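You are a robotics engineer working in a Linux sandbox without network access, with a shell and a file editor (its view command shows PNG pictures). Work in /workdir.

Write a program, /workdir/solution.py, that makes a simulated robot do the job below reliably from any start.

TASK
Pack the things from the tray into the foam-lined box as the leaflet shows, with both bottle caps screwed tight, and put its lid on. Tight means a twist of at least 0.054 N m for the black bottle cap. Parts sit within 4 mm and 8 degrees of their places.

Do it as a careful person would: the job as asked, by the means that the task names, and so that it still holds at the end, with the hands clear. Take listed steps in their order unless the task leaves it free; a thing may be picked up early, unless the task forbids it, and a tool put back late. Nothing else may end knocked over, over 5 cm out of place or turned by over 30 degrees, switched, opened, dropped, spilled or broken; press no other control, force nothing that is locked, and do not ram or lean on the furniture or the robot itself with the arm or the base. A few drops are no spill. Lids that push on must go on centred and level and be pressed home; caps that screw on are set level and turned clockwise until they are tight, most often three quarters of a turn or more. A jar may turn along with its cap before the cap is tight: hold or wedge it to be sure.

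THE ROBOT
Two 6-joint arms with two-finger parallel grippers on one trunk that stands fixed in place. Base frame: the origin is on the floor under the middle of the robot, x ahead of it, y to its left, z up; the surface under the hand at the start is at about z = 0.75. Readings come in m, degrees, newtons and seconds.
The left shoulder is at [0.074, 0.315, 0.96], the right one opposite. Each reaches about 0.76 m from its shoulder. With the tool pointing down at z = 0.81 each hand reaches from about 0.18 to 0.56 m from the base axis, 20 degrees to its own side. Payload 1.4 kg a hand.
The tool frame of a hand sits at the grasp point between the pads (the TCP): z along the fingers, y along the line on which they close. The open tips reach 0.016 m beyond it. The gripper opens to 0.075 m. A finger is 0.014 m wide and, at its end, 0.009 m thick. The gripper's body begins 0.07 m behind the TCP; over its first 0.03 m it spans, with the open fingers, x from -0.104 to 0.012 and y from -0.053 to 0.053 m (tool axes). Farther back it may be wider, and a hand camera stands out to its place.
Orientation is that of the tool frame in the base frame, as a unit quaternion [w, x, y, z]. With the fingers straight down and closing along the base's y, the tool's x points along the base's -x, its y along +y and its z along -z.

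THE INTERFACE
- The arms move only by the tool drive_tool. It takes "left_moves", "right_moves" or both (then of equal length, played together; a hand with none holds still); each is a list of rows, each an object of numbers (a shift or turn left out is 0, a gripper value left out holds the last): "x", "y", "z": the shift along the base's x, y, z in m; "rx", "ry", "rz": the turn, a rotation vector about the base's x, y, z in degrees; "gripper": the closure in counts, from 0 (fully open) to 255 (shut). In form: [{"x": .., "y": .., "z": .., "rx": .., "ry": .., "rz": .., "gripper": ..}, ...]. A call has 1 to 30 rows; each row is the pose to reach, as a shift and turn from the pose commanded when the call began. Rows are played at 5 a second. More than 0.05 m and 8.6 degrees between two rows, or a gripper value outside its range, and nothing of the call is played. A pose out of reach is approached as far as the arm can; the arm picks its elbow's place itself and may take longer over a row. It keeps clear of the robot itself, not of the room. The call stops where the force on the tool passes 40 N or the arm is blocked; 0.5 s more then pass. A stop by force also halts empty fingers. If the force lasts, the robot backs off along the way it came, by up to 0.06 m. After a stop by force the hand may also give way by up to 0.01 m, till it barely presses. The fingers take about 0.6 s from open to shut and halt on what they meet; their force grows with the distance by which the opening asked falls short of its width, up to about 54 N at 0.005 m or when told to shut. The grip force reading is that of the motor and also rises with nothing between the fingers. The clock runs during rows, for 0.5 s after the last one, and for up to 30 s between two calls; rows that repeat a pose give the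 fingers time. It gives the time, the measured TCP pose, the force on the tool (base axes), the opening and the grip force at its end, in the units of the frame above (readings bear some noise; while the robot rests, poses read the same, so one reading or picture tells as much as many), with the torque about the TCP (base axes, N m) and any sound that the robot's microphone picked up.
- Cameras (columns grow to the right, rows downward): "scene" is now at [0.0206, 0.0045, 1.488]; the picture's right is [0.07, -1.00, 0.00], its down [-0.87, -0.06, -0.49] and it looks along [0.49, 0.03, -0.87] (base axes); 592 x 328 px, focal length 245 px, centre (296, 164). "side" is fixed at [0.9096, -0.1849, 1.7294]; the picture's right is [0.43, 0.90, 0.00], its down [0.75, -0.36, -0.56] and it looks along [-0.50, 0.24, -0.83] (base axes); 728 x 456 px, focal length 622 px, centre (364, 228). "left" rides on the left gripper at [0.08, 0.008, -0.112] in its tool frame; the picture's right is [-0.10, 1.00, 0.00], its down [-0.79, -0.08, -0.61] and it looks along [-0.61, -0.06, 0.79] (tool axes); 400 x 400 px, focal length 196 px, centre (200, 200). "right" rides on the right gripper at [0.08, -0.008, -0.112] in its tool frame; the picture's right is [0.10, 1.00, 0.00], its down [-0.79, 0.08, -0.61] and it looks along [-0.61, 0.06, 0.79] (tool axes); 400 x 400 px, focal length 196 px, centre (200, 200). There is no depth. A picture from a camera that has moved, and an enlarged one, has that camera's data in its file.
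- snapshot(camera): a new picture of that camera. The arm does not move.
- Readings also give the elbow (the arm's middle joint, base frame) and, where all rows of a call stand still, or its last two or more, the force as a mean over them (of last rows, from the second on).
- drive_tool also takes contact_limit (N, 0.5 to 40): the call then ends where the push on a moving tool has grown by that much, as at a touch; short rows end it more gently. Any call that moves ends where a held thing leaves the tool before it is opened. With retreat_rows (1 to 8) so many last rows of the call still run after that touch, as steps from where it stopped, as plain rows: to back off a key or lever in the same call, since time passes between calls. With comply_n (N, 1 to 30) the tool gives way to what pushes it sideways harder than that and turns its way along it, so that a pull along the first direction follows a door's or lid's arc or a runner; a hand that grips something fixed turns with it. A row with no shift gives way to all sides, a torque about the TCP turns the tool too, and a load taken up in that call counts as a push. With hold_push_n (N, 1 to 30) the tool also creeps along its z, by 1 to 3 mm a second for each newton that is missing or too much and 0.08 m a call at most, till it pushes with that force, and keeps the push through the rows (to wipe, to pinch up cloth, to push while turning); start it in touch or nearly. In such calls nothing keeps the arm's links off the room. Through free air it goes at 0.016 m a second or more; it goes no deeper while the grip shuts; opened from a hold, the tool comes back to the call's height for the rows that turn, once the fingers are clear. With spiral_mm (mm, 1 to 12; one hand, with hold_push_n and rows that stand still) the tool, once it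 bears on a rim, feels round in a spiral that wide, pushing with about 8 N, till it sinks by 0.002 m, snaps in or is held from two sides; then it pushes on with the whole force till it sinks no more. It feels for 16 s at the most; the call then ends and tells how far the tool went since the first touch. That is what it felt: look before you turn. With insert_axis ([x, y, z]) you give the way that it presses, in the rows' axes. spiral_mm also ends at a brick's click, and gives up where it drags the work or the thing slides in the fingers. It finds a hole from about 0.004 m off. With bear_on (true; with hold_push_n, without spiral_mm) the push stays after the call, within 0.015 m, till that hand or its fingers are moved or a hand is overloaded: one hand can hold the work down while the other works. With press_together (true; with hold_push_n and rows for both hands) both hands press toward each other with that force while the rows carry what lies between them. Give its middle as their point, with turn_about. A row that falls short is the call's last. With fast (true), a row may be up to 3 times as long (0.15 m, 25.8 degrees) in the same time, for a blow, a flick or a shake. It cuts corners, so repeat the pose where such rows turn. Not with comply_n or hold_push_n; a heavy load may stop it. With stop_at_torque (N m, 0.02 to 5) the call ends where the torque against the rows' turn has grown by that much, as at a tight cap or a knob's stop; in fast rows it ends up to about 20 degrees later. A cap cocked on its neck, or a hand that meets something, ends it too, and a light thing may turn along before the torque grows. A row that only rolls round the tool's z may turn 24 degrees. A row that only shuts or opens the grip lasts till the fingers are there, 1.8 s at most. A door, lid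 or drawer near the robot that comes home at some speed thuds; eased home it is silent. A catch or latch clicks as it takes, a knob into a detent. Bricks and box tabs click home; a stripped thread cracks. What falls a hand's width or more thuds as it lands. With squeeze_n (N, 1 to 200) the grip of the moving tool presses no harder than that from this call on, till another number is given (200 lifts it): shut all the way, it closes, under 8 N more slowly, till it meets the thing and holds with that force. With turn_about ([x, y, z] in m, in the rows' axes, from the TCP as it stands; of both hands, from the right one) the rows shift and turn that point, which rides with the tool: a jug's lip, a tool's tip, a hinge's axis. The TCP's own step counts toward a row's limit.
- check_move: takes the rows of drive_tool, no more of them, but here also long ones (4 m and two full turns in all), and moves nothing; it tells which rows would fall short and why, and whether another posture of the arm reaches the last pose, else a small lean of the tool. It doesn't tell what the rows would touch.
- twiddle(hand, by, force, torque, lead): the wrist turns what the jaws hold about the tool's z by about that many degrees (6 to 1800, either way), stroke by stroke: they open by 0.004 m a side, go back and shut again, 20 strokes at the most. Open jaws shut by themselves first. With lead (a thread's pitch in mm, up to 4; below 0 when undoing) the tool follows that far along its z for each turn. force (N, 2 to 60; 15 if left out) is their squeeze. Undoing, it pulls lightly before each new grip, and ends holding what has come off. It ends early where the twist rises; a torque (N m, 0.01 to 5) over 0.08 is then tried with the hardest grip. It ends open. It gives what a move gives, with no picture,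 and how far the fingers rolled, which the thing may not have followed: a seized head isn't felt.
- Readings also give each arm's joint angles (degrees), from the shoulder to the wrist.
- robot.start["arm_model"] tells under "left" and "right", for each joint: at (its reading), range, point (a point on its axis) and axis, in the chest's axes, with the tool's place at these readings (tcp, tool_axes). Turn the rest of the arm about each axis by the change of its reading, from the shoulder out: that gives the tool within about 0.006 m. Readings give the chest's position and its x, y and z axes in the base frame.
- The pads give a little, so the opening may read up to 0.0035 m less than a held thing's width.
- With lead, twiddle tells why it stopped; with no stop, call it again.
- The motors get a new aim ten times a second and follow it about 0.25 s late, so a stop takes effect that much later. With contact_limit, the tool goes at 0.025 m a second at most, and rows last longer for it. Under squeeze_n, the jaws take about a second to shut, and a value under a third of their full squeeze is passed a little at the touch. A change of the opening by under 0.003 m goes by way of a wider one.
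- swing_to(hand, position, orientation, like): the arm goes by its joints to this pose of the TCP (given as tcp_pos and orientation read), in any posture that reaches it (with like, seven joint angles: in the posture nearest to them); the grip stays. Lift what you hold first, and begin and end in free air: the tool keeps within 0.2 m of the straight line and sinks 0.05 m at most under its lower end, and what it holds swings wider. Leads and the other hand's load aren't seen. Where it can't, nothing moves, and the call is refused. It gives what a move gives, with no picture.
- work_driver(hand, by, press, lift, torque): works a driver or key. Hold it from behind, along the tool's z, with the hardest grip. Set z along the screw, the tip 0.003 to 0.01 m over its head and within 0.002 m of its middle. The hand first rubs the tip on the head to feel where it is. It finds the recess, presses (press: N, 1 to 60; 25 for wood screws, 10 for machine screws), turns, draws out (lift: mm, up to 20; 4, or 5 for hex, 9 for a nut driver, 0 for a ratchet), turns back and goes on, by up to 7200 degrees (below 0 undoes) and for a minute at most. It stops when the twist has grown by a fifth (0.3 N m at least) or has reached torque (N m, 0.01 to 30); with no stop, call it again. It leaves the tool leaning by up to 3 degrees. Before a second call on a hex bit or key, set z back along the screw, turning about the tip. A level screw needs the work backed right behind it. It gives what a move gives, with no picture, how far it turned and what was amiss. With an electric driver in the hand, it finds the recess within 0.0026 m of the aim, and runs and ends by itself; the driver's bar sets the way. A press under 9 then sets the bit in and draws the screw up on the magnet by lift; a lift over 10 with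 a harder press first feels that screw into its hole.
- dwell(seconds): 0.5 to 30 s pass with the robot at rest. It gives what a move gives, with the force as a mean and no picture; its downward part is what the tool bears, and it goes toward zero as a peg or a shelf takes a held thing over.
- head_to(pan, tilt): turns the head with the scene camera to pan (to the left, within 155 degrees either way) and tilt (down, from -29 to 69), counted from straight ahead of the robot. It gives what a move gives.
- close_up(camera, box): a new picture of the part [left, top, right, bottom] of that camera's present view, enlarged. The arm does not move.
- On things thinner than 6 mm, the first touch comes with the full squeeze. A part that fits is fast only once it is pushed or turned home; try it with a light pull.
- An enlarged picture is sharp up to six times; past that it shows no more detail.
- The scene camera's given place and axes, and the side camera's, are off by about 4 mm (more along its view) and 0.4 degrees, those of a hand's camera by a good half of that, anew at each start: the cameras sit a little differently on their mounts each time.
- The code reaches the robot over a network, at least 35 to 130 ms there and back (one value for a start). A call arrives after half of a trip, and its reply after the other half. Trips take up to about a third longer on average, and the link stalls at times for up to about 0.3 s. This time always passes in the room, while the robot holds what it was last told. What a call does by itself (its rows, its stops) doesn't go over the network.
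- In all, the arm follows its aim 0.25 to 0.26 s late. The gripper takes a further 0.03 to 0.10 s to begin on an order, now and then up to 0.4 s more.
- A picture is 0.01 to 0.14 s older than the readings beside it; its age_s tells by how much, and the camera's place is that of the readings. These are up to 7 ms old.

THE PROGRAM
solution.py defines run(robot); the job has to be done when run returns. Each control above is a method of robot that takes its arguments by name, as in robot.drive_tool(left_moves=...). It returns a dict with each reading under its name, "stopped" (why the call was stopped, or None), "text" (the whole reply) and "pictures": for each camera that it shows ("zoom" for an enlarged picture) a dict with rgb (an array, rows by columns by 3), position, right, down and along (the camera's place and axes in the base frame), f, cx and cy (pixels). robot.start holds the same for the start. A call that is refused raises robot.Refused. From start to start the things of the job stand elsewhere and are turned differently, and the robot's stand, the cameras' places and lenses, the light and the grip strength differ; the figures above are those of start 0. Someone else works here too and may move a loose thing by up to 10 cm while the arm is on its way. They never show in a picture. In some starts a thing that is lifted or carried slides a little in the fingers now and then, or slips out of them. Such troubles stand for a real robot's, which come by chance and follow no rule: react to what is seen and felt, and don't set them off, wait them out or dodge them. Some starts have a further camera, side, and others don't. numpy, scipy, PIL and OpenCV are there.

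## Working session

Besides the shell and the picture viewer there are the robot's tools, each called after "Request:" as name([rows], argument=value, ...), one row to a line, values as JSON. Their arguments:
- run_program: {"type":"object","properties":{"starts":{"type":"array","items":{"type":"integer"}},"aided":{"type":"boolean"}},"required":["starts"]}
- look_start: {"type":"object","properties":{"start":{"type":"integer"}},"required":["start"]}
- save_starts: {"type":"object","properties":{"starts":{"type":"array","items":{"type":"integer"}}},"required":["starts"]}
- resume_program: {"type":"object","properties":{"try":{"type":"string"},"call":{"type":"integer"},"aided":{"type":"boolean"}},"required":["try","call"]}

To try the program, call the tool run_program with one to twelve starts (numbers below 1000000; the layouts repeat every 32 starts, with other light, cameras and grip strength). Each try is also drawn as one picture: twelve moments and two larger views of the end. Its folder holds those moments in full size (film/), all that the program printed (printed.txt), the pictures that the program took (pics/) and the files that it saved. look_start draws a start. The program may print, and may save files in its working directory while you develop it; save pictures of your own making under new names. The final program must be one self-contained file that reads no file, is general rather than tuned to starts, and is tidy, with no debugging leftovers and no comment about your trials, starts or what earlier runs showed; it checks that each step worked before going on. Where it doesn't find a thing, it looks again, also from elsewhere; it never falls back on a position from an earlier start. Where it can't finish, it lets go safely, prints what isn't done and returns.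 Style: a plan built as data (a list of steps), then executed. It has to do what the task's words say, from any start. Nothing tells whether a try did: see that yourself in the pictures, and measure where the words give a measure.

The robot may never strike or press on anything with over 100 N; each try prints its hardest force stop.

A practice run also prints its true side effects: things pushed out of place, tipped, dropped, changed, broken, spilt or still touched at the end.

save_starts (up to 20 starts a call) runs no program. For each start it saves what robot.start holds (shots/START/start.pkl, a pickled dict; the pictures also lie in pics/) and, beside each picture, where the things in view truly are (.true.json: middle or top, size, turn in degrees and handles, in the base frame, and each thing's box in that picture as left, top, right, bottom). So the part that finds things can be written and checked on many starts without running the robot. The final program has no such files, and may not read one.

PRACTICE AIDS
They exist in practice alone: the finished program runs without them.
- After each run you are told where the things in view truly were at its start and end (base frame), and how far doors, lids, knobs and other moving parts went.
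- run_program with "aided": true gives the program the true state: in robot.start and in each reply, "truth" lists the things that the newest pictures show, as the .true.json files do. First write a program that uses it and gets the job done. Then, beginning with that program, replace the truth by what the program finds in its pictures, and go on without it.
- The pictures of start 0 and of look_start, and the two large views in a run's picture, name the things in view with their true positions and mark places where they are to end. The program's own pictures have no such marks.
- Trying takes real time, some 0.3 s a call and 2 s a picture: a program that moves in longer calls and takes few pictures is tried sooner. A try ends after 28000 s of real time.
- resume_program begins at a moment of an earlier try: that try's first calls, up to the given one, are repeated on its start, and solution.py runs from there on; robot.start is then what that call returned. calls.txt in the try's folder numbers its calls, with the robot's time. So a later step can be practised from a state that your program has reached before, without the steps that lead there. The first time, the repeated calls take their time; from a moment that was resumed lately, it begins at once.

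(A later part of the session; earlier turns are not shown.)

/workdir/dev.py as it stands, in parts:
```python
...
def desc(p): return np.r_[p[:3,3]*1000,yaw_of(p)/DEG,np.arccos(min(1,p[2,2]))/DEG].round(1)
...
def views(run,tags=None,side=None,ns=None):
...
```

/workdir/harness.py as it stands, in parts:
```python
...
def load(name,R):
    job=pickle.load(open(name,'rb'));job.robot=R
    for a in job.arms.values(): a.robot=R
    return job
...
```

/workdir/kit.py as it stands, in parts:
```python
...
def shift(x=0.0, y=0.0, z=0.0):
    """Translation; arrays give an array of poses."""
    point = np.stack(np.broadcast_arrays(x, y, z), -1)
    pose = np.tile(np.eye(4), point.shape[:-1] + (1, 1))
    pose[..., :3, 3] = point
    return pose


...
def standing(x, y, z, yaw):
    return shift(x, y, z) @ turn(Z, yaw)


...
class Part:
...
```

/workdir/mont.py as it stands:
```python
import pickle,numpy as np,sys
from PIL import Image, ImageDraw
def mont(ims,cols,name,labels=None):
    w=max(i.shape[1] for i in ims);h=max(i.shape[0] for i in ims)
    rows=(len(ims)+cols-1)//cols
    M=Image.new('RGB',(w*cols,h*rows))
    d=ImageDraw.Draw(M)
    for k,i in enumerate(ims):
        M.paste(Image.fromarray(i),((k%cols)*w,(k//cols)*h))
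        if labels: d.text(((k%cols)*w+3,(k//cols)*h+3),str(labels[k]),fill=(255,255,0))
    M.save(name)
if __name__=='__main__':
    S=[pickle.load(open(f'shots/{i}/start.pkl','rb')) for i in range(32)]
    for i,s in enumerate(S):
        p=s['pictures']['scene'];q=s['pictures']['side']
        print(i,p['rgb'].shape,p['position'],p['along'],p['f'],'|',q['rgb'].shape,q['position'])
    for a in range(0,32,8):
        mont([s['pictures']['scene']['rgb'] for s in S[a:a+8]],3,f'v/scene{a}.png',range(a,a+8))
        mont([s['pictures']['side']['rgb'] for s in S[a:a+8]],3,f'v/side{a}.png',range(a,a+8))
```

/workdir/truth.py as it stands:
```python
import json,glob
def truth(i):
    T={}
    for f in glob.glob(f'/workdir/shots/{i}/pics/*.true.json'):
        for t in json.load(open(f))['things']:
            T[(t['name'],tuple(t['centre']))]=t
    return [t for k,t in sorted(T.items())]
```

```bash
cd /workdir; cat sub.py dev.py harness.py; cat src/62_find.py; cat t108.py
```

```text
def sub(f,a,b):
    f='/workdir/src/'+[x for x in __import__('os').listdir('/workdir/src') if x.startswith(str(f))][0] if isinstance(f,int) else f
    s=open(f).read();assert a in s,(f,a);open(f,'w').write(s.replace(a,b))
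def between(f,a,b,new):
    f='/workdir/src/'+[x for x in __import__('os').listdir('/workdir/src') if x.startswith(str(f))][0] if isinstance(f,int) else f
    s=open(f).read();i=s.index(a);j=s.index(b,i) if b else len(s);open(f,'w').write(s[:i]+new+s[j:])
import os;os.environ["OPENBLAS_NUM_THREADS"]="1"
import sys,pickle,time,json
sys.path.insert(0,'/workdir')
from kit import *
from mont import mont
from truth import truth
np.set_printoptions(precision=3,suppress=True,linewidth=200)
def draw(view,things,scale=2,blockers=(),img=None,col=(255,255,0)):
    im=cv2.resize(view.rgb,None,fx=scale,fy=scale,interpolation=cv2.INTER_CUBIC) if img is None else img
    for sh,po in things:
        p,a,rim=visible_edges(sh,po,view,blockers)
        for u,r in zip(view.project(apply(po,p)) if len(p) else [],rim):
            x,y=(u+.5)*scale
            im[int(y),int(x)]=col if r>.5 else (255,0,255)
    return im
def desc(p): return np.r_[p[:3,3]*1000,yaw_of(p)/DEG,np.arccos(min(1,p[2,2]))/DEG].round(1)
def rectv(v,o,ex,ey,w,h,res,grid=None):
    i,j=np.meshgrid(np.arange(w)-w/2+.5,np.arange(h)-h/2+.5)
    P=np.array(o)+i[...,None]*res*np.array(ex)+j[...,None]*res*np.array(ey)
    uv=v.project(P).astype(np.float32);im=cv2.remap(v.rgb,uv[...,0],uv[...,1],cv2.INTER_CUBIC)
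    if grid:
        g=grid/res
        for a in np.arange(-int(w/2/g),int(w/2/g)+1):
            for b in np.arange(-int(h/2/g),int(h/2/g)+1):
                x,y=int(w/2+a*g),int(h/2+b*g)
                im[max(y-1,0):y+1,max(x-1,0):x+1]=(255,0,0) if a==0 or b==0 else (0,255,255)
    return im
def tri(obs):
    A=0;b=0;R=[]
    for v,u in obs:
        d=v.pose[:3,:3]@unit(np.r_[(np.array(u)-v.centre)/v.focal,1]);P=np.eye(3)-np.outer(d,d);A=A+P;b=b+P@v.pose[:3,3];R.append((P,v.pose[:3,3]))
    x=np.linalg.solve(A,b);return x,[round(np.linalg.norm(P@(x-c))*1e3,1) for P,c in R]
def shapefit(make,x0,views,sig,blockers=(),widths=(4,3,2,1.5,1,1,.7,.7),rimonly=False):
    x=np.array(x0,float);sig=np.array(sig,float)
    for w in widths:
        sh,po=make(x);per=[make(x+1e-3*e) for e in np.eye(len(x))];J=[];r=[];W=[]
        for v in views:
            eye=(inverse(po)@v.pose)[:3,3];P,idx,rim=sh.contour(eye);idx=idx[v.sees(apply(po,P[idx]),blockers)]
            if rimonly: idx=idx[rim[idx]]
            if len(idx): idx=idx[~hidden(P[idx],eye,sh.solids,-.3*MM)]
            if len(idx)<3: continue
            px,n,_=edge_geometry(P[idx],sh.along[idx],po,v)
            sc=v.focal/np.linalg.norm(eye)/1000;wp=max(.6,w*sc*.4)
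            _,o,s=match_edges(P[idx],sh.along[idx],rim[idx],po,v,wp)[:3]
            cols=[]
            for s2,p2 in per:
                Q=s2.contour((inverse(p2)@v.pose)[:3,3])[0]
                j=np.argmin(((P[idx][:,None]-Q[None])**2).sum(2)+1e-6*(1-abs(sh.along[idx]@s2.along.T)),1)
                cols.append(np.clip(((v.project(apply(p2,Q[j]))-px)*n).sum(1)/1e-3/wp,-200,200))
            J.append(np.array(cols).T);r.append(o);W.append(s)
        J,r,W=map(np.concatenate,(J,r,W));d=0*x
        for _ in range(3):
            ww=W/(1+(r-J@d)**2)**2;H=J.T*ww@J+np.diag(sig**-2);d=np.linalg.solve(H,J.T*ww@r-(x-x0)/sig**2)
        x=x+d
    return x,np.sqrt(np.diag(inverse(H))),ww.mean()
def loadall(f):
    out=[]
    with open(f,'rb') as h:
        while True:
            try: out.append(pickle.load(h))
            except EOFError: return out
import glob
from PIL import Image
def views(run,tags=None,side=None,ns=None):
    want=ns
    rec=loadall(f'/workdir/runs/{run}/rec.pkl');files=sorted((f for f in glob.glob(f'/workdir/runs/{run}/pics/*.png') if '/000_' not in f),key=lambda f:int(os.path.basename(f).split('_')[0]))
    ns=[n for n,name,k,r in rec[1:] for c in (r.get('pictures') or {})];F=dict(zip(ns[::-1],files[::-1]));out=[]
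    for d in loadall(f'/workdir/runs/{run}/views.pkl'):
        if (tags is None or d['tag'] in tags) and side in (None,d['side']) and (want is None or d['n'] in want):
            v=View(dict(rgb=np.array(Image.open(F.get(d['n']) or F[d['n']-1]).convert('RGB')),f=d['f'],cx=d['c'][0]+.5,cy=d['c'][1]+.5),d['pose'],[(d['tool'],hand_solids(round(d['opening']/MM))[:10])])
            v.d=d;v.tag=d['tag'];v.n=d['n'];out.append(v)
    return out
KIND={'brown bath':'brown bottle','teal mouth':'teal bottle','blue trave':'battery','pink soap ':'soap','black trav':'adaptor','white mat ':'heater','orange cub':'charger','white cabl':'white reel','red cable ':'red reel','white show':'white tube','green hand':'green tube','yellow pla':'plasters','purple cot':'cotton buds','beige thre':'thread'}
def truthposes(T):
    out=[]
    for t in T:
        k=KIND.get(t['name'][:10])
        if k is None: continue
        if t['tilt']>45: out.append((k,standing(*t['centre'][:2],t['foot_top_z'][0],t['yaw']*DEG)@postures(SHAPES[k])[1]))
        else: out.append((k,standing(*t['centre'][:2],t['foot_top_z'][0],t['yaw']*DEG)))
    return out
class Fake:
    def __init__(s,start): s.start=start
    def snapshot(s,camera): return s.start
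import sys,pickle,time,traceback,os
sys.path.insert(0,'/workdir')
os.environ.setdefault('OMP_NUM_THREADS','1');os.environ.setdefault('OPENBLAS_NUM_THREADS','1')
import numpy as np,cv2
cv2.setNumThreads(1)
import kit
from kit import *
np.set_printoptions(precision=3,suppress=True,linewidth=220)
class Rec:
    """Wraps the robot; appends every call and reply to rec.pkl (pictures stay in pics/)."""
    def __init__(s,robot):
        s._r=robot;s.start=robot.start;s.Refused=robot.Refused;s.n=0;s.t=0;s.last=robot.start
        with open('rec.pkl','wb') as f: pickle.dump((0,'start',{},strip(robot.start)),f)
    def __getattr__(s,name):
        if name.startswith('_'): raise AttributeError(name)
        def call(**k):
            r=getattr(s._r,name)(**k);s.n+=1;s.t=r.get('t',s.t);s.last=r
            with open('rec.pkl','ab') as f: pickle.dump((s.n,name,k,strip(r)),f)
            return r
        return call
def strip(r):
    r=dict(r)
    if r.get('pictures'): r['pictures']={c:{k:v for k,v in p.items() if k!='rgb'} for c,p in r['pictures'].items()}
    return r
def setup(robot):
    R=Rec(robot);open('log.txt','w').close();open('views.pkl','wb').close()
    def LOG(*w):
        with open('log.txt','a') as f: print('[%d %.0fs %.0fc]'%(R.n,R.t,time.process_time()),*w,file=f)
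    kit.LOG=LOG
    look=kit.Arm.look
    def logged(s,*a,**k):
        v=look(s,*a,**k);v.n=R.n
        with open('views.pkl','ab') as f: pickle.dump(dict(n=R.n,side=s.side,tag=getattr(R,'__dict__').get('tag'),pose=v.pose,tool=s.tool,opening=s.opening,joints=s.joints,f=v.focal,c=v.centre),f)
        return v
    kit.Arm.look=logged
    return R,LOG
def save(job,name):
    r=job.robot;job.robot=None
    for a in job.arms.values(): a.robot=None
    pickle.dump(job,open(name,'wb'))
    job.robot=r
    for a in job.arms.values(): a.robot=r
def SHOW(view,shape,pose):
    with open('fits.pkl','ab') as f: pickle.dump((getattr(view,'n',0),next((k for k,s in SHAPES.items() if s is shape),'box'),pose),f)
kit.SHOW=SHOW
KIND={'brown bath':'brown bottle','teal mouth':'teal bottle','blue trave':'battery','pink soap ':'soap','black trav':'adaptor','white mat ':'heater','orange cub':'charger','white cabl':'white reel','red cable ':'red reel','white show':'white tube','green hand':'green tube','yellow pla':'plasters','purple cot':'cotton buds','beige thre':'thread'}
def truthparts(T):
    out=[]
    for t in T:
        k=KIND.get(t['name'][:10])
        if k is None: continue
        p=standing(*t['centre'][:2],t['foot_top_z'][0],t['yaw']*DEG)
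        out.append(Part(k,p@postures(SHAPES[k])[1] if t['tilt']>45 else p))
    return out
def load(name,R):
    job=pickle.load(open(name,'rb'));job.robot=R
    for a in job.arms.values(): a.robot=R
    return job
def drops(R,LOG,kinds):
    """Test of the recovery: lets go of the first part of each of these kinds on the way up."""
    rng=np.random.default_rng(int(abs(R.start['left_tcp_pos'][0])*1e6));rise=kit.Arm.rise;pick=kit.Packer.pick;todo=list(kinds)
    def picking(job,arm,part,leg):
        arm.drop=part.kind in todo
        return pick(job,arm,part,leg)
    def rising(arm):
        if arm.part and getattr(arm,'drop',False):
            arm.drop=False;todo.remove(arm.part.kind);h=rng.uniform(.025,.07);LOG('DROP',arm.part.kind,round(h,3))
            tool=arm.tool;arm.column(tool,h,0.01);arm.grip(arm.opening+.006);arm.grip(0,30)
            arm.column(tool,LIFT);arm.settle(arm.above(tool,LIFT),0.004);return
        return rise(arm)
    kit.Arm.rise=rising;kit.Packer.pick=picking
def full(robot,resume=None,first=0,faults=0):
    R,LOG=setup(robot)
    if faults:
        rng=np.random.default_rng(int(abs(R.start['left_tcp_pos'][1])*1e6))
        kinds=faults if isinstance(faults,list) else list(rng.choice(list(COLOURS),faults,replace=False))
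        LOG('FAULTS',kinds);drops(R,LOG,kinds)
    attempt=kit.attempt;count=[first]
    def logged(job,title,*actions):
        R.tag=title[:14];LOG('==',title,len(actions))
        try: ok=attempt(job,title,*actions)
        except Exception:
            LOG('CRASH',traceback.format_exc()[-900:]);raise
        if ok and title!='let go':
            count[0]+=1;save(job,f'job{count[0]}.pkl');LOG('saved',count[0])
        return ok
    kit.attempt=logged
    if resume:
        job=load(resume,R);kit.Job=lambda robot:job;kit.PLAN=kit.PLAN[first:]
    kit.run(R)
def far_test(robot):
    """Short test: the far heater if there is one, else the far battery, which is dropped once."""
    rise,pick,loose=kit.Arm.rise,kit.Packer.pick,kit.Bench.loose;state=dict(skip=None,todo=1)
    rng=np.random.default_rng(int(abs(robot.start['left_tcp_pos'][0])*1e6))
    def picking(job,arm,part,leg):
        arm.drop=part.kind=='battery' and state['todo']
        return pick(job,arm,part,leg)
    def rising(arm):
        if arm.part and getattr(arm,'drop',False):
            arm.drop=False;state['todo']-=1;h=rng.uniform(.025,.06);kit.LOG('DROP',arm.part.kind,round(h,3))
            tool=arm.tool;arm.column(tool,h,0.01);arm.grip(arm.opening+.03);arm.column(tool,LIFT);arm.grip(0,30);return
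        return rise(arm)
    kit.Arm.rise=rising;kit.Packer.pick=picking
    kit.Bench.loose=lambda job,kind=None:[p for p in loose(job,kind) if not (kind=='battery' and p is state['skip'])]
    def test(job):
        if 'place' not in state:
            far=np.linalg.norm(job.loose('heater')[0].pose[:2,3]-[.06,.3])>.74
            state['place']='heater' if far else 'left battery'
            state['skip']=min(job.loose('battery'),key=lambda p:abs(p.pose[0,3]-.67)*-1)
        job.pack(state['place'])
    kit.PLAN=kit.PLAN[:3]+[('test',test,())]
    kit.TRIES=4
    full(robot)
# ---------------------------------------------------------------- finding parts

# Brightness, red over green and yellow over blue, as logarithms against the tray's grey; then the brightness's spread.
PAINTS = {
    'teal': (-0.45, -0.65, -0.3, 0.4), 'brown': (-0.8, 0.33, 0.3, 0.3), 'blue': (-0.25, -0.33, -0.72, 0.45),
    'pink': (0, 0.34, 0.14, 0.45), 'orange': (-0.25, 0.47, 0.95, 0.4), 'red': (-0.5, 0.78, 0.45, 0.35),
    'green': (-0.25, -0.22, 0.3, 0.35), 'yellow': (0, 0.12, 0.88, 0.45), 'purple': (-0.1, 0.21, -0.25, 0.45),
    'beige': (-0.05, 0.17, 0.38, 0.45), 'black': (-1, 0, 0, 0.3), 'white': (0.5, 0, 0.04, 0.2),
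    'tray': (0, 0, 0, 0.2), 'table': (-0.27, 0.21, 0.73, 0.25)}
COLOURS = {
    'battery': ['blue'], 'teal bottle': ['teal'], 'red reel': ['red'], 'cotton buds': ['purple'], 'soap': ['pink'],
    'charger': ['orange'], 'green tube': ['green'], 'plasters': ['yellow'], 'thread': ['beige'],
    'brown bottle': ['brown'], 'adaptor': ['black'], 'heater': ['white'], 'white reel': ['patterned'],
    'white tube': ['patterned'], 'cap': ['black']}
OPPONENTS = np.array([[1, 1, 1], [3, -3, 0], [1.5, 1.5, -3]]) / 3
SEARCH_CELL = 4 * MM
SLICES = np.array([10, 30, 45, 62]) * MM   # heights over the ground at which colours are sought


def tones(view):
    return cv2.transform(np.log(cv2.GaussianBlur(view.rgb.astype(np.float32), (0, 0), 0.8) + 8), OPPONENTS)


def tone_of(views, points, paint):
    """How grey shows in the views, judged by a surface of a known paint."""
    points = points.reshape(-1, 3)
    seen = np.concatenate([sample(tones(view), view.project(points)[None])[0][view.sees(points)] for view in views])
    return np.median(seen, 0) - PAINTS[paint][:3]


def paint_maps(view, grey):
    """For each paint, how likely each pixel is to show it."""
    image, maps = tones(view) - np.float32(grey), {}
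    for name, (*tone, scatter) in PAINTS.items():
        sigma = np.r_[scatter, 0.04 + 0.17 * np.abs(tone[1:]) + 0.04 * np.hypot(*tone[1:])]
        strain = cv2.transform(np.square((image - np.float32(tone)) / np.float32(sigma)), np.ones((1, 3)))
        maps[name] = (1 + strain / 8) ** -6
    total = sum(maps.values()) + 0.01
    maps = {name: likelihood / total for name, likelihood in maps.items()}
    detail = cv2.GaussianBlur(abs(image[..., 0] - cv2.GaussianBlur(image[..., 0], (0, 0), 1.5)), (0, 0), 3)
    maps['patterned'] = (maps['black'] + maps['tray'] + maps['white']) * detail ** 2 / (detail ** 2 + 0.025 ** 2)
    return maps


def print_shown(size, pose, view, blockers):
    """How clearly a view shows print high on a body's front; negative if that is blank, and zero if it is hidden."""
    width, depth, height = size
    face, details = pose @ shift(y=-depth / 2) @ turn(X, np.pi / 2), []
    facing = unit((inverse(face) @ view.pose)[:3, 3])[Z]
    for bottom in (height - 0.02, 0.005):
        band = grid(face, (-0.33 * width, 0.33 * width), (bottom, bottom + 0.015), 0.3 * MM)
        if facing < 0.2 or not view.sees(band.reshape(-1, 3), blockers, -1 * MM).all():
            return 0
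        image = sample(view.contrast.mean(2), view.project(band))
        details.append(abs(image - cv2.GaussianBlur(image, (0, 0), 5)).mean())
    return np.log(details[0] / details[1]) - 0.85


class Search:
    """Seeks parts in a set of views, over a grid of points on which they may rest."""

    def __init__(self, views, grey, ground):
        self.views, self.ground = views, ground
        self.edges = [edge_maps(view.contrast, 1.2) for view in views]
        self.paints = [paint_maps(view, grey) for view in views]
        self.slices = [ground.reshape(-1, 3) + [0, 0, height] for height in SLICES]
        self.open = [[view.sees(points) / self.distance(view, points) ** 2 for view in views] for points in self.slices]
        self.known, self.room = [], np.ones(ground.shape[:2])
        solid = cv2.GaussianBlur(np.maximum(self.votes(['table'], 0), ground[..., Z] > TABLE_Z + 1 * MM), (0, 0), 2)
        self.solid = np.minimum(maximum_filter(solid, 17) / 0.4, 1)

    @staticmethod
    def distance(view, points):
        return np.linalg.norm(points - view.pose[:3, 3], axis=-1)

    def exclude(self, pose, solids):
        """Takes a known thing, and what it hides, out of the search."""
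        self.known.append((pose, solids))
        for points, weights in zip(self.slices, self.open):
            local = apply(inverse(pose), points)
            for view, weight in zip(self.views, weights):
                weight[hidden(local, apply(inverse(pose), view.pose[:3, 3])[0], solids, 2 * MM)] = 0
        for solid in solids:
            outside = abs(apply(inverse(pose), self.ground + [0, 0, SLICES[0]]) - solid.middle) - solid.half
            self.room = np.minimum(self.room, np.linalg.norm(np.maximum(outside, 0), axis=2))

    def colour(self, paints, i, points):
        pixels = self.views[i].project(points)
        return sum(sample(self.paints[i][paint], pixels) for paint in paints)

    def votes(self, paints, layer):
        """For each ground point, how far the views agree on these paints in one of the slices."""
        points = self.slices[layer].reshape(self.ground.shape)
        weights = np.reshape(self.open[layer], (-1, *self.room.shape))
        return sum(weight * self.colour(paints, i, points) for i, weight in enumerate(weights)) / (weights.sum(0) + 15)

    def spots(self, kind, height):
        """The ground points over which the kind's colours stand out up to some height, best first."""
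        blur = np.linalg.norm(SHAPES[kind].size[:2]) / SEARCH_CELL / 6
        votes = np.mean([self.votes(COLOURS[kind], layer) for layer in np.flatnonzero(SLICES < height)], 0)
        votes = cv2.GaussianBlur(votes, (0, 0), blur) - cv2.GaussianBlur(votes, (0, 0), 5 + 2 * blur)
        return [self.ground[j, i] for j, i in peaks(votes * self.solid * np.minimum(self.room / 0.022, 1), 10, 7)]

    def scan(self, kind, spot, posture, turns):
        """The likeliest poses of a part near a spot, in one posture."""
        shape = SHAPES[kind]
        reach = 3 + int(np.linalg.norm(shape.size) / 0.022)
        steps = np.arange(-reach, reach + 1) * 3 * MM
        offsets = np.array([(x, y, 0) for x in steps for y in steps])[:, None]
        yaws = np.linspace(0, turns * np.pi, 1 + int(turns * (6 + np.linalg.norm(shape.size) / 0.009)), endpoint=False)
        poses, scores = shift(*spot) @ turn(Z, yaws) @ posture, np.zeros((len(yaws), len(offsets)))
        for i in self.nearest(spot, 5):
            view = self.views[i]
            for k, pose in enumerate(poses):
                edges = visible_edges(shape, pose, view)
                points, along, worth = (column[::1 + len(edges[0]) // 50] for column in edges)
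                if len(points) > 5:
                    layers = direction_bins(edge_geometry(points, along, pose, view)[1])
                    x, y = view.project(apply(pose, points) + offsets).round().astype(int).clip(0, len(view.rgb) - 1).T
                    scores[k] += worth @ self.edges[i][layers[:, None], y, x] / (worth.sum() + 5)
                    inner = apply(pose, 0.7 * points[::3] + 0.3 * shape.middle)
                    scores[k] += 0.15 * self.colour(COLOURS[kind], i, inner + offsets).mean(1)
        best = peaks(scores.reshape(-1, len(steps), len(steps)), 2, 3)
        return [shift(steps[a], steps[b]) @ poses[k] for k, a, b in best]

    def nearest(self, spot, count):
        """The views that show the most around a spot."""
        points = spot + np.array([(x, y, z) for x in (-0.01, 0.01) for y in (-0.01, 0.01) for z in (0.015, 0.045)])
        worth = np.array([view.sees(points, self.known).sum() / self.distance(view, spot) for view in self.views])
        return [i for i in np.argsort(-worth)[:count] if worth[i] > 0]

    def judge(self, kind, pose, tilt):
        """Fits a part near a pose and gives a mark for its edges and colours."""
        shape, chosen = SHAPES[kind], self.nearest(pose[:3, 3], 7)
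        sigma = lever(inverse(pose) @ shift(*pose[:3, 3])) @ spread((tilt, tilt, 6), (4, 4, 0.7 + tilt / 3))
        found = refine(shape, pose, [self.views[i] for i in chosen], sigma, 3 * MM, self.known)
        inner, colours = apply(found.pose, 0.7 * shape.points[::5] + 0.3 * shape.middle), [np.zeros(5)]
        for i in chosen:
            colours.append(self.colour(COLOURS[kind], i, inner[None])[0][self.views[i].sees(inner, self.known)])
        overlap = -clearance(shape.solids, found.pose, self.known, 0.001)[0]
        return (found.support * found.count / (found.count + 15) + 0.3 * np.concatenate(colours).mean()
                - (overlap > 0.004)), found.pose

    def best(self, kind, lying, phantoms):
        """The mark and the pose of the likeliest part of a kind, other than the phantoms."""
        shape, found = SHAPES[kind], []
        turns = 0 if kind == 'cap' and not lying else 1 + lying

        def around(spot, stances):
            for stance in stances:
                for guess in self.scan(kind, spot, stance, turns):
                    mark, pose = self.judge(kind, guess, 3 if lying else 0.1)
                    false = any(other.kind == kind and gap(other.pose, pose)[0] < 0.008 for other in phantoms)
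                    found.append((mark - false, pose, spot[Z], stance))
            return max(found, key=lambda one: one[0])

        for count, spot in enumerate(self.spots(kind, 0.02 if lying else shape.size[Z])):
            mark, pose, level, stance = around(spot, postures(shape)[1:] if lying else [np.eye(4)])
            if mark > 0.8 - 0.01 * count:
                break
        return around(np.r_[apply(pose, shape.middle)[0, :2], level], [stance])[:2]


from dev import *
import harness
def put(job,part,place):
    part.place=place;part.pose=job.seats(place)[0][0]
def chain(job,place,n=14):
    for _ in range(n):
        if job.packed(place): return True
        t0=time.process_time()
        try: part,err,leg=job.choose(place)
        except Trouble as e: print('  ',e,'%.0fs'%(time.process_time()-t0));return False
        if isinstance(leg,Push):
            t=part.pose@leg.start
            end=min(pushes(part.shape,part.pose),key=lambda p:np.linalg.norm(np.cross(t[:3,3]+.016*t[:3,2]-p[0],p[1])[2])-p[1]@leg.way)[2][-1]
            print('  push',part.kind,leg.arm.side,'cost %.1f'%leg.cost,t[:3,3],'slant %.0f tilt %.0f'%(np.arccos(-t[2,2])/DEG,np.arcsin(t[2,1])/DEG),leg.way,'->',apply(end,part.shape.middle)[0],'turn %.0f'%(gap(end,part.pose)[1]/DEG),'%.0fs'%(time.process_time()-t0),flush=True)
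            part.pose=end
            if abs(part.pose[2,:3]).max()<.999:
                a=abs(part.pose[2,:3]).argmax();u=part.pose[:3,a]*np.sign(part.pose[2,a]);m=apply(part.pose,part.shape.middle)[0]
                part.pose=shift(*m)@to_pose(np.r_[np.cross(u,UP),0,0,0])@shift(*-m)@part.pose;part.pose[2,3]+=.754-lowest(part.shape.solids,part.pose)
            continue
        t=part.pose@leg.grasp;arm=leg.arm;tag=''
        if leg.end is None:
            arm.part=part;arm.held=squared(inverse(leg.grasp),part.kind,1);arm.opening=leg.width;job.source=(part.pose,t)
            l2=job.plan(part,*err);tag='~'
            if l2 is None: l2=job.way_back(arm);tag+='?'
            arm.part=None
        else: l2=leg
        tip=apply(inverse(part.pose)@t,(0,0,.016))[0]/MM
        print('  ',part.kind,err[0],arm.side,tag,'cost %.1f slant %.1f tilt %.0f elbow %.0f'%(leg.cost,np.arccos(np.clip(-t[2,2],-1,1))/DEG,np.arcsin(t[2,1])/DEG,arm.model.joints(t)[2]/DEG),'tip',tip.round(1),'final' if l2.final else desc(l2.end),'%.0fs'%(time.process_time()-t0),flush=True)
        part.pose=l2.end
        if l2.final: put(job,part,err[0])
if __name__=='__main__':
  if '229' in sys.argv:
    for run in ('040_start229','035_start165'):
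        job=harness.load(f'runs/{run}/job7.pkl',None)
        for k in ('charger','adaptor'): put(job,job.loose(k)[0],k)
        print(run,desc(job.loose('heater')[0].pose));chain(job,'heater')
  if '222' in sys.argv:
    job=harness.load('runs/040_start222/job6.pkl',None)
    put(job,job.loose('soap')[0],'soap');a,b=sorted(job.loose('battery'),key=lambda p:p.pose[0,3]);put(job,b,'left battery')
    a.pose=shift(.66,.34,.764)@turn(Y,-6*DEG)@turn(Z,91*DEG)@turn(X,np.pi/2);print(apply(a.pose,a.shape.middle),a.pose[:3,2],desc(job.tray))
    chain(job,'right battery')
```

```bash
cd /workdir; cat src/40_see.py; grep -n "confirm\|seek\|TROUBLE" runs/041_start94/log.txt | head -30; ls runs/041_start94 | head -30
```

```text
# ---------------------------------------------------------------- pictures and model fitting

def camera_pose(picture):
    pose = shift(*picture['position'])
    pose[:3, :3] = Rotation.from_matrix(np.c_[picture['right'], picture['down'], picture['along']]).as_matrix()
    return pose


class View:
    """A picture with its camera's pose, and what of the robot stands in its way."""

    def __init__(self, picture, pose=None, blockers=()):
        self.rgb = np.asarray(picture['rgb'], np.uint8)
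        self.focal = float(picture['f'])
        self.centre = np.array([picture['cx'], picture['cy']], float) - 0.5
        self.pose = camera_pose(picture) if pose is None else pose
        self.blockers = list(blockers)
        self.contrast = 8 * np.log(cv2.GaussianBlur(self.rgb.astype(np.float32), (0, 0), 0.6) + 50)

    def project(self, points):
        local = apply(inverse(self.pose), points)
        return local[..., :2] / np.maximum(local[..., 2:], 1e-3) * self.focal + self.centre

    def sees(self, points, blockers=(), margin=1 * MM):
        """Which points lie in the picture and are not behind a (pose, solids) blocker."""
        pixels = self.project(points)
        seen = (pixels > 3).all(1) & (pixels < np.array(self.rgb.shape[1::-1]) - 4).all(1)
        for pose, solids in [*self.blockers, *blockers]:
            if seen.any():
                local = apply(inverse(pose), np.vstack([points[seen], self.pose[:3, 3]]))
                seen[seen] = ~hidden(local[:-1], local[-1], solids, margin)
        return seen

    def edge_peaks(self, pixels, normals, reach):
        """Offsets and strengths of the edges that cross short lines through the pixels."""
        offsets = np.arange(-reach - 1, reach + 1.01, 0.5)
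        lines = pixels[:, None] + offsets[:, None] * normals[:, None]
        sideways = (normals[:, ::-1] * [1, -1])[:, None] * (1.0 if self.focal < 500 else 2.0)
        profile = sum(sample(self.contrast, lines + k * sideways, cv2.INTER_CUBIC) for k in (-1, 0, 1)) / 3
        slope = np.linalg.norm(profile[:, 2:] - profile[:, :-2], axis=2)
        before, here, after = slope[:, :-2], slope[:, 1:-1], slope[:, 2:]
        place = offsets[2:-2] + 0.25 * (before - after) / np.minimum(before - 2 * here + after, -1e-6)
        peak = (here > before) & (here >= after)
        return np.where(peak, place, 0), np.where(peak, here ** 2 / (here ** 2 + 0.15), 0)


def sample(image, pixels, how=cv2.INTER_LINEAR):
    pixels = np.clip(pixels, -10, 30000).astype(np.float32)
    return cv2.remap(image, pixels[..., 0], pixels[..., 1], how, borderMode=cv2.BORDER_REPLICATE)


def hidden(points, eye, solids, margin):
    sight = unit(points - eye)
    result = np.zeros(len(points), bool)
    for solid in solids:
        offset = solid.middle - eye
        near = offset @ offset - (sight @ offset) ** 2 < (solid.reach + abs(margin)) ** 2
        if near.any():
            result[near] |= solid.hides(points[near], eye, margin)
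    return result


def visible_edges(shape, pose, view, blockers=()):
    """The edge points of a shape that a view shows, with their directions (both in its frame) and worth."""
    eye = (inverse(pose) @ view.pose)[:3, 3]
    points, index, rim = shape.contour(eye)
    index = index[view.sees(apply(pose, points[index]), blockers)]
    index = index[~hidden(points[index], eye, shape.solids, -0.3 * MM)]
    sharp = rim[index] | (shape.radius[index, 0] < 1 * MM)
    return points[index], shape.along[index], np.where(sharp, 1.0, 0.3)


def edge_geometry(points, along, pose, view):
    """Pixels and picture normals of edge points, and how a small step of the pose moves them along those."""
    relative = inverse(view.pose) @ pose
    local, direction = apply(relative, points), along @ relative[:3, :3].T
    flat = local[:, :2] / local[:, 2:]
    normals = unit(direction[:, :2] - flat * direction[:, 2:])[:, ::-1] * [-1, 1]
    by_shift = view.focal / local[:, 2:] * np.c_[normals, -(normals * flat).sum(1)] @ relative[:3, :3]
    return flat * view.focal + view.centre, normals, np.c_[np.cross(points, by_shift), by_shift]


@dataclass
class Fit:
    pose: np.ndarray
    support: float      # the share of the edge points in view that lie on an edge of the picture
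    count: int          # how many edge points were in view
    information: np.ndarray

    @property
    def merit(self):
        """The support, counted for less where little was in view."""
        return self.support * self.count / (self.count + 20)


def pixels_per_metre(shape, pose, view):
    return view.focal / np.linalg.norm(apply(pose, shape.middle)[0] - view.pose[:3, 3])


def refine(shape, start, views, sigma, slack, blockers=(), expected=None, grain=0.1 * MM):
    """Moves a shape onto the nearest edges in the views, sought within some slack at first and a grain at last.

    The pose is held to the expected one (the start, if none is given) by the standard deviations sigma.
    """
    pose, expected = start, start if expected is None else expected
    scales = [pixels_per_metre(shape, start, view) for view in views]
    edges = [visible_edges(shape, pose, view, blockers) for view in views]
    if not any(len(worth) for _, _, worth in edges):
        return Fit(start, 0.0, 0, np.zeros((6, 6)))
    finest, prior = max(grain, 0.6 / max(scales)), inverse(sigma @ sigma.T)
    for width in [*np.geomspace(max(slack, finest), finest, 2 + int(2.5 * np.log(max(slack / finest, 1)))), finest]:
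        rows = [match_edges(*edge, pose, view, max(width * scale, 0.6))
                for edge, view, scale in zip(edges, views, scales) if len(edge[0])]
        slopes, offsets, strengths, worth = (np.concatenate(column) for column in zip(*rows))
        strain, change = to_step(inverse(expected) @ pose), np.zeros(6)
        for _ in range(3):
            weights = worth * strengths / (1 + (offsets - slopes @ change) ** 2) ** 2 / 4
            information = slopes.T * weights @ slopes
            change = np.linalg.solve(information + prior, slopes.T * weights @ offsets - prior @ strain)
        pose = pose @ to_pose(change)
    support = np.average(strengths * np.exp(-(offsets - slopes @ change) ** 2 / 8), weights=worth)
    return Fit(pose, support, len(worth), information)


def match_edges(points, along, worth, pose, view, width):
    """For each edge point the likeliest edge within about width pixels, in units of that width."""
    pixels, normals, slopes = edge_geometry(points, along, pose, view)
    offsets, strengths = view.edge_peaks(pixels, normals, int(2 * width + 1.5))
    best = np.arange(len(pixels)), (strengths * np.exp(-offsets ** 2 / (2 * (width + 0.5) ** 2))).argmax(1)
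    return slopes / width, offsets[best] / width, strengths[best], worth


def fit(shape, expected, views, sigma, blockers=(), grain=0.1 * MM, tries=3):
    """The pose that suits the views best, of those that lie within a few sigma of the expected one."""
    bins, rows = 49, []
    for view in views:
        points, along, worth = visible_edges(shape, expected, view, blockers)
        if len(points):
            pick = slice(None, None, 1 + len(points) * len(views) // 300)
            pixels, normals, slopes = edge_geometry(points[pick], along[pick], expected, view)
            reach = int(np.clip(3 * np.linalg.norm(slopes @ sigma, axis=1).max(), 6, 120))
            offsets, strengths = view.edge_peaks(pixels, normals, reach)
            cell, profiles = 2 * reach / (bins - 1), np.zeros((len(pixels), bins), np.float32)
            cells = np.rint(offsets.clip(-reach, reach) / cell).astype(int) + bins // 2
            np.maximum.at(profiles, (np.arange(len(pixels))[:, None], cells), strengths * worth[pick, None])
            rows.append((slopes @ sigma / cell, profiles))
    if not rows:
        return Fit(expected, 0.0, 0, np.zeros((6, 6)))
    slopes, profiles = (np.concatenate(column) for column in zip(*rows))
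    random = np.random.default_rng(0)
    steps = 1.2 * random.standard_normal((1500, 6))
    for blur, jitter in ((1.6, 0.3), (1.0, 0.15), (0.6, 0.0)):
        bumps = np.max([np.roll(profiles, k, 1) * np.exp(-k * k / (2 * blur ** 2)) for k in range(-3, 4)], 0)
        bumps = bumps - 0.5 * bumps.mean(1, keepdims=True)
        index = np.rint(steps @ slopes.T).astype(int).clip(-(bins // 2), bins // 2) + bins // 2
        score = bumps[np.arange(len(bumps)), index].mean(1) - 0.004 * (steps ** 2).sum(1)
        steps = steps[np.argsort(-score)[:100]]
        steps = np.repeat(steps, 10, 0) + jitter * random.standard_normal((1000, 6)) if jitter else steps
    found = []
    while len(steps) and len(found) < tries:
        slack = np.linalg.norm(np.r_[[np.linalg.norm(shape.size) / 2] * 3, 1, 1, 1] * sigma.T) / 8
        start = expected @ to_pose(sigma @ steps[0])
        found.append(refine(shape, start, views, sigma, slack, blockers, expected, grain))
        steps = steps[np.sqrt((((steps - steps[0]) @ slopes.T) ** 2).mean(1)) > 1.2]
    strains = [np.linalg.solve(sigma, to_step(inverse(expected) @ one.pose)) for one in found]
    return found[np.argmax([one.support - 0.004 * strain @ strain for one, strain in zip(found, strains)])]


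def edge_maps(image, blur):
    """How clearly each pixel lies on an edge, for eight directions of the edge's normal."""
    dx, dy = cv2.Sobel(image, -1, 1, 0) / 8, cv2.Sobel(image, -1, 0, 1) / 8
    xx, xy, yy = (cv2.transform(product, np.ones((1, 3))) for product in (dx * dx, dx * dy, dy * dy))
    angles = np.arange(8) * np.pi / 8
    slopes = [np.sqrt(abs(c * c * xx + 2 * c * s * xy + s * s * yy)) for c, s in zip(np.cos(angles), np.sin(angles))]
    clear = [np.maximum(slopes[k] - slopes[k - 4], 0) for k in range(8)]
    return np.array([cv2.GaussianBlur((edge / (edge + 0.4)).astype(np.float32), (0, 0), blur) for edge in clear])


def direction_bins(normals):
    return np.round(np.arctan2(normals[:, 1], normals[:, 0]) / np.pi * 8).astype(int) % 8


def correlate(maps, layers, cells, reach):
    """Mean of the maps under a pattern of cells, for each shift of the pattern within reach (in x and y)."""
    (nx, ny), total = reach, 0
    for layer, (x, y) in zip(layers, np.round(cells).astype(int)):
        total = total + maps[layer][y - ny:y + ny + 1, x - nx:x + nx + 1]
    return total / len(layers)


def peaks(scores, count, apart):
    """Indices of the highest local maxima."""
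    tops = np.argwhere(scores >= maximum_filter(scores, apart, mode='nearest'))
    return tops[np.argsort(-scores[tuple(tops.T)], kind='stable')[:count]]


def sweep(shape, view, middle, reach, yaws, cell, count):
    """The likeliest poses of an upright shape within reach of a point, judged by its upper edges."""
    upper = np.maximum(shape.first[:, 2], shape.second[:, 2]) > 0.99
    points, along = shape.points[upper], shape.along[upper]
    heights, layer = np.unique(points[:, 2].round(3), return_inverse=True)
    reach = (np.array(reach) / cell).astype(int)
    half = reach + int(np.linalg.norm(points[:, :2], axis=1).max() / cell) + 2
    xs, ys = np.meshgrid(*(middle[i] + np.arange(-half[i], half[i] + 1) * cell for i in (X, Y)))
    planes = [view.project(np.dstack([xs, ys, np.full_like(xs, middle[Z] + height)])) for height in heights]
    maps = np.concatenate([edge_maps(sample(view.contrast, plane), 1.0) for plane in planes])
    scores = []
    for yaw in yaws:
        normals = apply(turn(Z, yaw + np.pi / 2), along)
        cells = apply(turn(Z, yaw), points)[:, :2] / cell + half
        scores.append(correlate(maps, layer * 8 + direction_bins(normals), cells, reach))
    return [standing(middle[X] + (i - reach[X]) * cell, middle[Y] + (j - reach[Y]) * cell, middle[Z], yaws[k])
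            for k, j, i in peaks(np.array(scores), count, 5)]


def align(shape, pose, view, reach, blockers=()):
    """Fits a shape in a view whose camera may point well off: by reach pixels, and rolled."""
    maps = np.pad(edge_maps(view.contrast, 1.2), ((0, 0), (reach, reach), (reach, reach)))
    guesses = []
    for roll, closer in itertools.product((-7, -3.5, 0, 3.5, 7), (-10, 0, 10)):
        relative = shift(z=closer * MM) @ turn(Z, roll * DEG) @ inverse(view.pose) @ pose
        points, along, _ = visible_edges(shape, view.pose @ relative, view, blockers)
        if len(points) < 20:
            continue
        pixels, normals, _ = edge_geometry(points[::2], along[::2], view.pose @ relative, view)
        scores = correlate(maps, direction_bins(normals), pixels + reach, (reach, reach))
        moved = np.array(np.unravel_index(scores.argmax(), scores.shape))[::-1] - reach
        before, after = (unit(np.r_[(pixels.mean(0) + d - view.centre) / view.focal, 1]) for d in (0, moved))
        guesses.append((scores.max(), view.pose @ to_pose(np.r_[np.cross(before, after), 0, 0, 0]) @ relative))
    guesses.sort(key=lambda guess: -guess[0])
    fits = [refine(shape, guess, [view], spread(10, 40), 5 * MM, blockers) for _, guess in guesses[:3]]
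    return max(fits, key=lambda found: found.support, default=Fit(pose, 0.0, 0, np.zeros((6, 6))))


16:[84 187s 31c] seek battery True 0.95 [0.757 0.286 0.75 ] 1.0
17:[84 187s 37c] seek battery True 1.02 [0.671 0.338 0.753] 1.0
18:[84 187s 38c] seek teal bottle True 0.95 [0.612 0.207 0.753] 1.0
19:[84 187s 39c] seek red reel True 0.96 [0.396 0.402 0.754] 1.0
20:[84 187s 40c] seek cotton buds True 1.08 [0.522 0.149 0.753] 1.0
21:[84 187s 41c] seek soap True 1.01 [0.533 0.353 0.753] 1.0
22:[84 187s 42c] seek charger True 1.01 [0.473 0.396 0.754] 1.0
23:[84 187s 44c] seek green tube True 1.06 [0.394 0.29  0.754] 1.0
24:[84 187s 45c] seek plasters True 1.07 [0.398 0.22  0.754] 1.0
25:[84 187s 46c] seek thread True 1.03 [0.447 0.323 0.753] 1.0
26:[84 187s 47c] seek brown bottle True 0.87 [0.524 0.24  0.753] 1.0
27:[84 187s 49c] seek adaptor True 0.93 [0.608 0.364 0.754] 1.0
28:[84 187s 51c] seek heater True 0.92 [0.607 0.267 0.754] 1.0
29:[84 187s 53c] seek white reel True 1.0 [0.769 0.172 0.749] 1.0
30:[84 187s 54c] seek white tube True 0.91 [0.46  0.187 0.754] 1.0
31:[84 187s 55c] seek cap True 0.92 [0.563 0.133 0.754] 1.0
32:[84 187s 57c] seek cap True 0.88 [0.391 0.174 0.754] 1.0
43:[98 232s 60c] TROUBLE test Lost('the battery has slipped out of the fingers') check_hold:2103<look_at_hold:2127<pick:2096<picking:97<pack:1990
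62:[141 342s 81c] seek battery True 0.63 [0.694 0.353 0.753] 1.0
63:[141 342s 82c] seek teal bottle True 0.91 [0.624 0.21  0.754] 1.0
64:[141 342s 83c] seek red reel True 0.95 [0.408 0.401 0.753] 1.0
65:[141 342s 84c] seek cotton buds True 1.0 [0.536 0.151 0.754] 1.0
66:[141 342s 86c] seek soap True 1.05 [0.545 0.354 0.753] 1.0
67:[141 342s 87c] seek charger True 1.03 [0.482 0.396 0.754] 1.0
68:[141 342s 88c] seek green tube True 1.03 [0.405 0.289 0.754] 1.0
69:[141 342s 89c] seek plasters True 1.07 [0.412 0.22  0.754] 1.0
70:[141 342s 89c] seek thread True 1.02 [0.457 0.323 0.753] 1.0
71:[141 342s 91c] seek brown bottle True 0.86 [0.536 0.241 0.754] 1.0
72:[141 342s 92c] seek heater True 0.92 [0.618 0.269 0.754] 1.0
73:[141 342s 93c] seek white tube True 0.89 [0.476 0.188 0.754] 1.0
calls.txt
film
film.png
fits.pkl
job1.pkl
job2.pkl
job3.pkl
log.txt
pics
printed.txt
rec.pkl
solution.py
views.pkl
```

```bash
cd /workdir; sed -n 74,125p runs/041_start94/log.txt | cut -c1-200; cat > t109.py <<'E'
from dev import *
import harness
job=harness.load('runs/041_start94/job3.pkl',None)
V=views('041_start94',ns=range(142,150));print([v.n for v in V])
job.parts=[p for p in job.parts if p.kind!='battery' or p.pose[0,3]>.7]
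for p in job.parts: print(p.kind,desc(p.pose))
E
python t109.py; cat runs/041_start94/printed.txt | tail -30
```

```text
[141 342s 94c] seek cap True 0.87 [0.576 0.135 0.754] 1.0
[141 342s 95c] seek cap True 0.85 [0.403 0.174 0.754] 1.0
[141 342s 123c] seek battery False 0.63 [0.694 0.353 0.753] 1.0
[148 388s 123c] confirm battery [(0.39, 369), (0.43, 442), (0.49, 278)] [0.694 0.353 0.753]
[148 388s 153c] seek battery False 0.62 [0.681 0.346 0.753] 1.0
[155 433s 154c] confirm battery [(0.34, 371), (0.34, 397), (0.38, 278)] [0.684 0.346 0.753]
[176 481s 165c] seek battery True 0.48 [ 0.369 -0.065  0.78 ] 1.0
[176 481s 200c] seek battery False 0.51 [ 0.514 -0.122  0.793] -0.0
[176 481s 240c] seek battery False 0.51 [ 0.514 -0.122  0.793] -0.0
[199 564s 251c] seek battery True 0.29 [ 0.492 -0.202  0.75 ] 1.0
[199 564s 277c] seek battery False 0.38 [ 0.62  -0.145  0.802] 0.0
[199 564s 300c] seek battery False 0.38 [ 0.62  -0.145  0.802] 0.0
[199 564s 300c] TROUBLE test Trouble('not found: battery') survey:1694<recover:2442<attempt:2468
[199 564s 300c] == test 2
[206 609s 303c] spot 0.79 1524 [ 0.456 -0.047  0.75 ] -91.43749081987846
[206 609s 303c] follow [-0.5 0.1 0.2 | 0.0 -0.0 0.1]
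[213 627s 305c] spot 0.85 889 [ 0.468 -0.358  0.751] -90.73906117099379
[241 693s 307c] tray 0.75 1160 [-3.8 0.5 -0.9 | 0.0 0.0 0.1]
[241 693s 321c] seek battery True 0.6 [0.68  0.348 0.754] 1.0
[241 693s 354c] seek battery False 0.6 [0.68  0.348 0.754] 1.0
[241 693s 387c] seek battery False 0.6 [0.68  0.348 0.754] 1.0
[261 769s 399c] seek battery True 0.42 [0.517 0.034 0.779] 1.0
[261 769s 430c] seek battery False 0.5 [0.469 0.03  0.791] 0.0
[261 769s 461c] seek battery False 0.5 [0.469 0.03  0.791] 0.0
[284 854s 471c] seek battery True 0.36 [ 0.503 -0.201  0.75 ] 1.0
[284 854s 501c] seek battery False 0.38 [ 0.622 -0.211  0.8  ] 0.0
[284 854s 531c] seek battery False 0.38 [ 0.622 -0.211  0.8  ] 0.0
[284 854s 531c] TROUBLE test Trouble('not found: battery') survey:1694<recover:2442<attempt:2468
[284 854s 531c] == test 2
[291 899s 534c] spot 0.79 1620 [ 0.456 -0.047  0.75 ] -91.50921589018313
[291 899s 534c] follow [0.4 0.1 0.2 | 0.0 -0.0 -0.1]
[298 918s 536c] spot 0.87 745 [ 0.468 -0.357  0.753] -90.78470456582272
[327 984s 538c] tray 0.79 1149 [3.7 0.0 -1.4 | -0.0 0.0 -0.0]
[327 984s 553c] seek battery True 0.6 [0.679 0.349 0.753] 1.0
[327 984s 594c] seek battery False 0.6 [0.679 0.349 0.753] 1.0
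[334 1029s 595c] confirm battery [(0.53, 268), (0.34, 372), (0.41, 277)] [0.683 0.346 0.752]
[334 1029s 623c] seek battery False 0.6 [0.69  0.351 0.754] 1.0
[355 1106s 633c] seek battery True 0.51 [0.374 0.043 0.781] 1.0
[355 1106s 662c] seek battery False 0.51 [0.374 0.043 0.781] 1.0
[355 1106s 693c] seek battery False 0.51 [0.374 0.043 0.781] 1.0
[376 1185s 703c] seek battery True 0.39 [ 0.645 -0.125  0.75 ] 1.0
[376 1185s 729c] seek battery False 0.39 [ 0.645 -0.125  0.75 ] 1.0
[376 1185s 754c] seek battery False 0.39 [ 0.645 -0.125  0.75 ] 1.0
[376 1185s 754c] TROUBLE test Trouble('not found: battery') survey:1694<recover:2442<attempt:2468
[376 1185s 754c] == test 2
[383 1230s 757c] spot 0.8 1628 [ 0.456 -0.046  0.75 ] -91.44099788503611
[383 1230s 757c] follow [-0.7 -0.6 -0.1 | -0.0 -0.0 0.1]
[390 1248s 759c] spot 0.83 845 [ 0.468 -0.358  0.752] -90.95131101571842
[418 1315s 761c] tray 0.75 968 [-2.2 -2.2 1.2 | 0.0 0.0 0.2]
[418 1315s 773c] seek battery True 0.61 [0.68  0.347 0.754] 1.0
[418 1315s 802c] seek battery False 0.61 [0.68  0.347 0.754] 1.0
[425 1359s 803c] confirm battery [(0.58, 297), (0.3, 442), (0.41, 327)] [0.682 0.345 0.755]
[143, 145, 148]
lid [ 468.1 -358.1  750.   -90.8    0. ]
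battery [756.9 286.1 749.8 123.    0.1]
teal bottle [612.4 207.4 753.3 128.6   0. ]
red reel [396.4 401.9 753.5   6.5   0. ]
cotton buds [521.6 149.4 753.2 117.3   0. ]
soap [533.3 352.6 753.4  47.2   0. ]
charger [472.8 395.7 753.7  82.7   0. ]
green tube [393.9 290.2 753.7 121.6   0. ]
plasters [398.  220.2 753.7  96.7   0. ]
thread [447.  323.1 753.3  -6.8   0. ]
brown bottle [523.6 240.  753.4   4.5   0. ]
adaptor [607.6 363.5 753.9  89.4   0. ]
heater [607.  267.5 753.7  90.9   0. ]
white reel [768.7 172.4 749.1  -1.7   0. ]
white tube [460.5 187.2 753.9 115.4   0. ]
cap [562.7 132.8 753.9   0.7   0. ]
cap [390.7 174.  754.    0.3   0. ]
Trouble in "test": the battery has slipped out of the fingers
Trouble in "test": not found: battery
Trouble in "test": not found: battery
Trouble in "test": not found: battery
Trouble in "test": not found: battery
Not done: test
```

```bash
cd /workdir; cat > t109.py <<'E'
from dev import *
import harness
job=harness.load('runs/041_start94/job3.pkl',None)
for p in job.parts:
    if p.kind!='lid' and p.pose[0,3]<.7: p.pose=shift(.012,.001)@p.pose
job.tray=shift(.012,.001)@job.tray
job.parts=[p for p in job.parts if p.kind!='battery']
b=Part('battery',standing(.684,.339,.7535,0));
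job0=harness.load('runs/041_start94/job3.pkl',None)
for p in job0.parts:
    if p.kind=='battery': print(desc(p.pose))
V=views('041_start94',ns=list(range(142,156))+list(range(328,335))+list(range(419,426)));print([v.n for v in V])
cv2.imwrite('v/a.png',np.vstack([np.hstack([cv2.resize(v.rgb,(400,400)) for v in V[i:i+3]]) for i in (0,3,6)])[...,::-1])
E
python t109.py; sed -n 32,62p runs/041_start94/log.txt | cut -c1-220
```

```text
[756.9 286.1 749.8 123.    0.1]
[671.  337.6 753.3  90.8   0. ]
[143, 145, 148, 150, 152, 155, 329, 331, 334, 420, 422, 425]
[84 187s 57c] seek cap True 0.88 [0.391 0.174 0.754] 1.0
[84 187s 57c] saved 3
[84 187s 57c] == test 1
[84 187s 59c] battery left battery left askew cost 10.4 slant 36 tilt 20 [ 0.815  5.661 56.582] [ 0.47  -0.814  0.342]
[86 220s 59c]  sight 0.89 442 [-1.5 -1.6 -0.8 | -0.1 0.2 -0.6]
[87 220s 59c]  around box 0.82 208
[90 223s 60c]  sight 0.87 363 [0.9 -0.1 -0.1 | 0.0 0.1 -0.3]
[91 224s 60c]  down [-1.2 0.2 -0.2 | -0.2 0.0 0.0] [-5.2 -0.2  0.5]
[92 224s 60c]  last sight 0.85 367 [-0.2 0.4 0.3 | -0.1 -0.0 0.3]
[93 226s 60c]  grip 0.0224 0.056 [-2.6 2.8 -2.1 | -0.0 -0.2 0.4] [-2.3 -0.4  2.1]
[93 226s 60c] DROP battery 0.04
[98 232s 60c] TROUBLE test Lost('the battery has slipped out of the fingers') check_hold:2103<look_at_hold:2127<pick:2096<picking:97<pack:1990
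[98 232s 60c] == test 2
[107 255s 64c] spot 0.79 1637 [ 0.456 -0.047  0.751] -91.51092612585286
[107 255s 64c] follow [0.7 0.1 1.4 | 0.0 -0.0 -0.1]
[114 274s 67c] spot 0.85 883 [ 0.468 -0.358  0.752] -91.03289163437204
[141 342s 69c] tray 0.75 888 [14.1 1.7 -0.8 | 0.1 -0.0 1.0]
[141 342s 69c] gone teal bottle 0.3801272782684388 778
[141 342s 69c] gone red reel 0.4190454298229351 997
[141 342s 69c] gone cotton buds 0.24707876309187832 570
[141 342s 69c] gone soap 0.2777906139136973 401
[141 342s 69c] gone charger 0.40307204446937195 719
[141 342s 69c] gone green tube 0.37944346194304596 502
[141 342s 69c] gone plasters 0.33913114619519974 422
[141 342s 69c] gone thread 0.27157764870596884 540
[141 342s 70c] gone brown bottle 0.406256994196891 808
[141 342s 70c] gone heater 0.3607586567257067 941
[141 342s 70c] gone white tube 0.21093334552769297 360
[141 342s 70c] gone cap 0.24720156121547598 226
[141 342s 70c] gone cap 0.25420208606231276 181
[141 342s 81c] seek battery True 0.63 [0.694 0.353 0.753] 1.0
```

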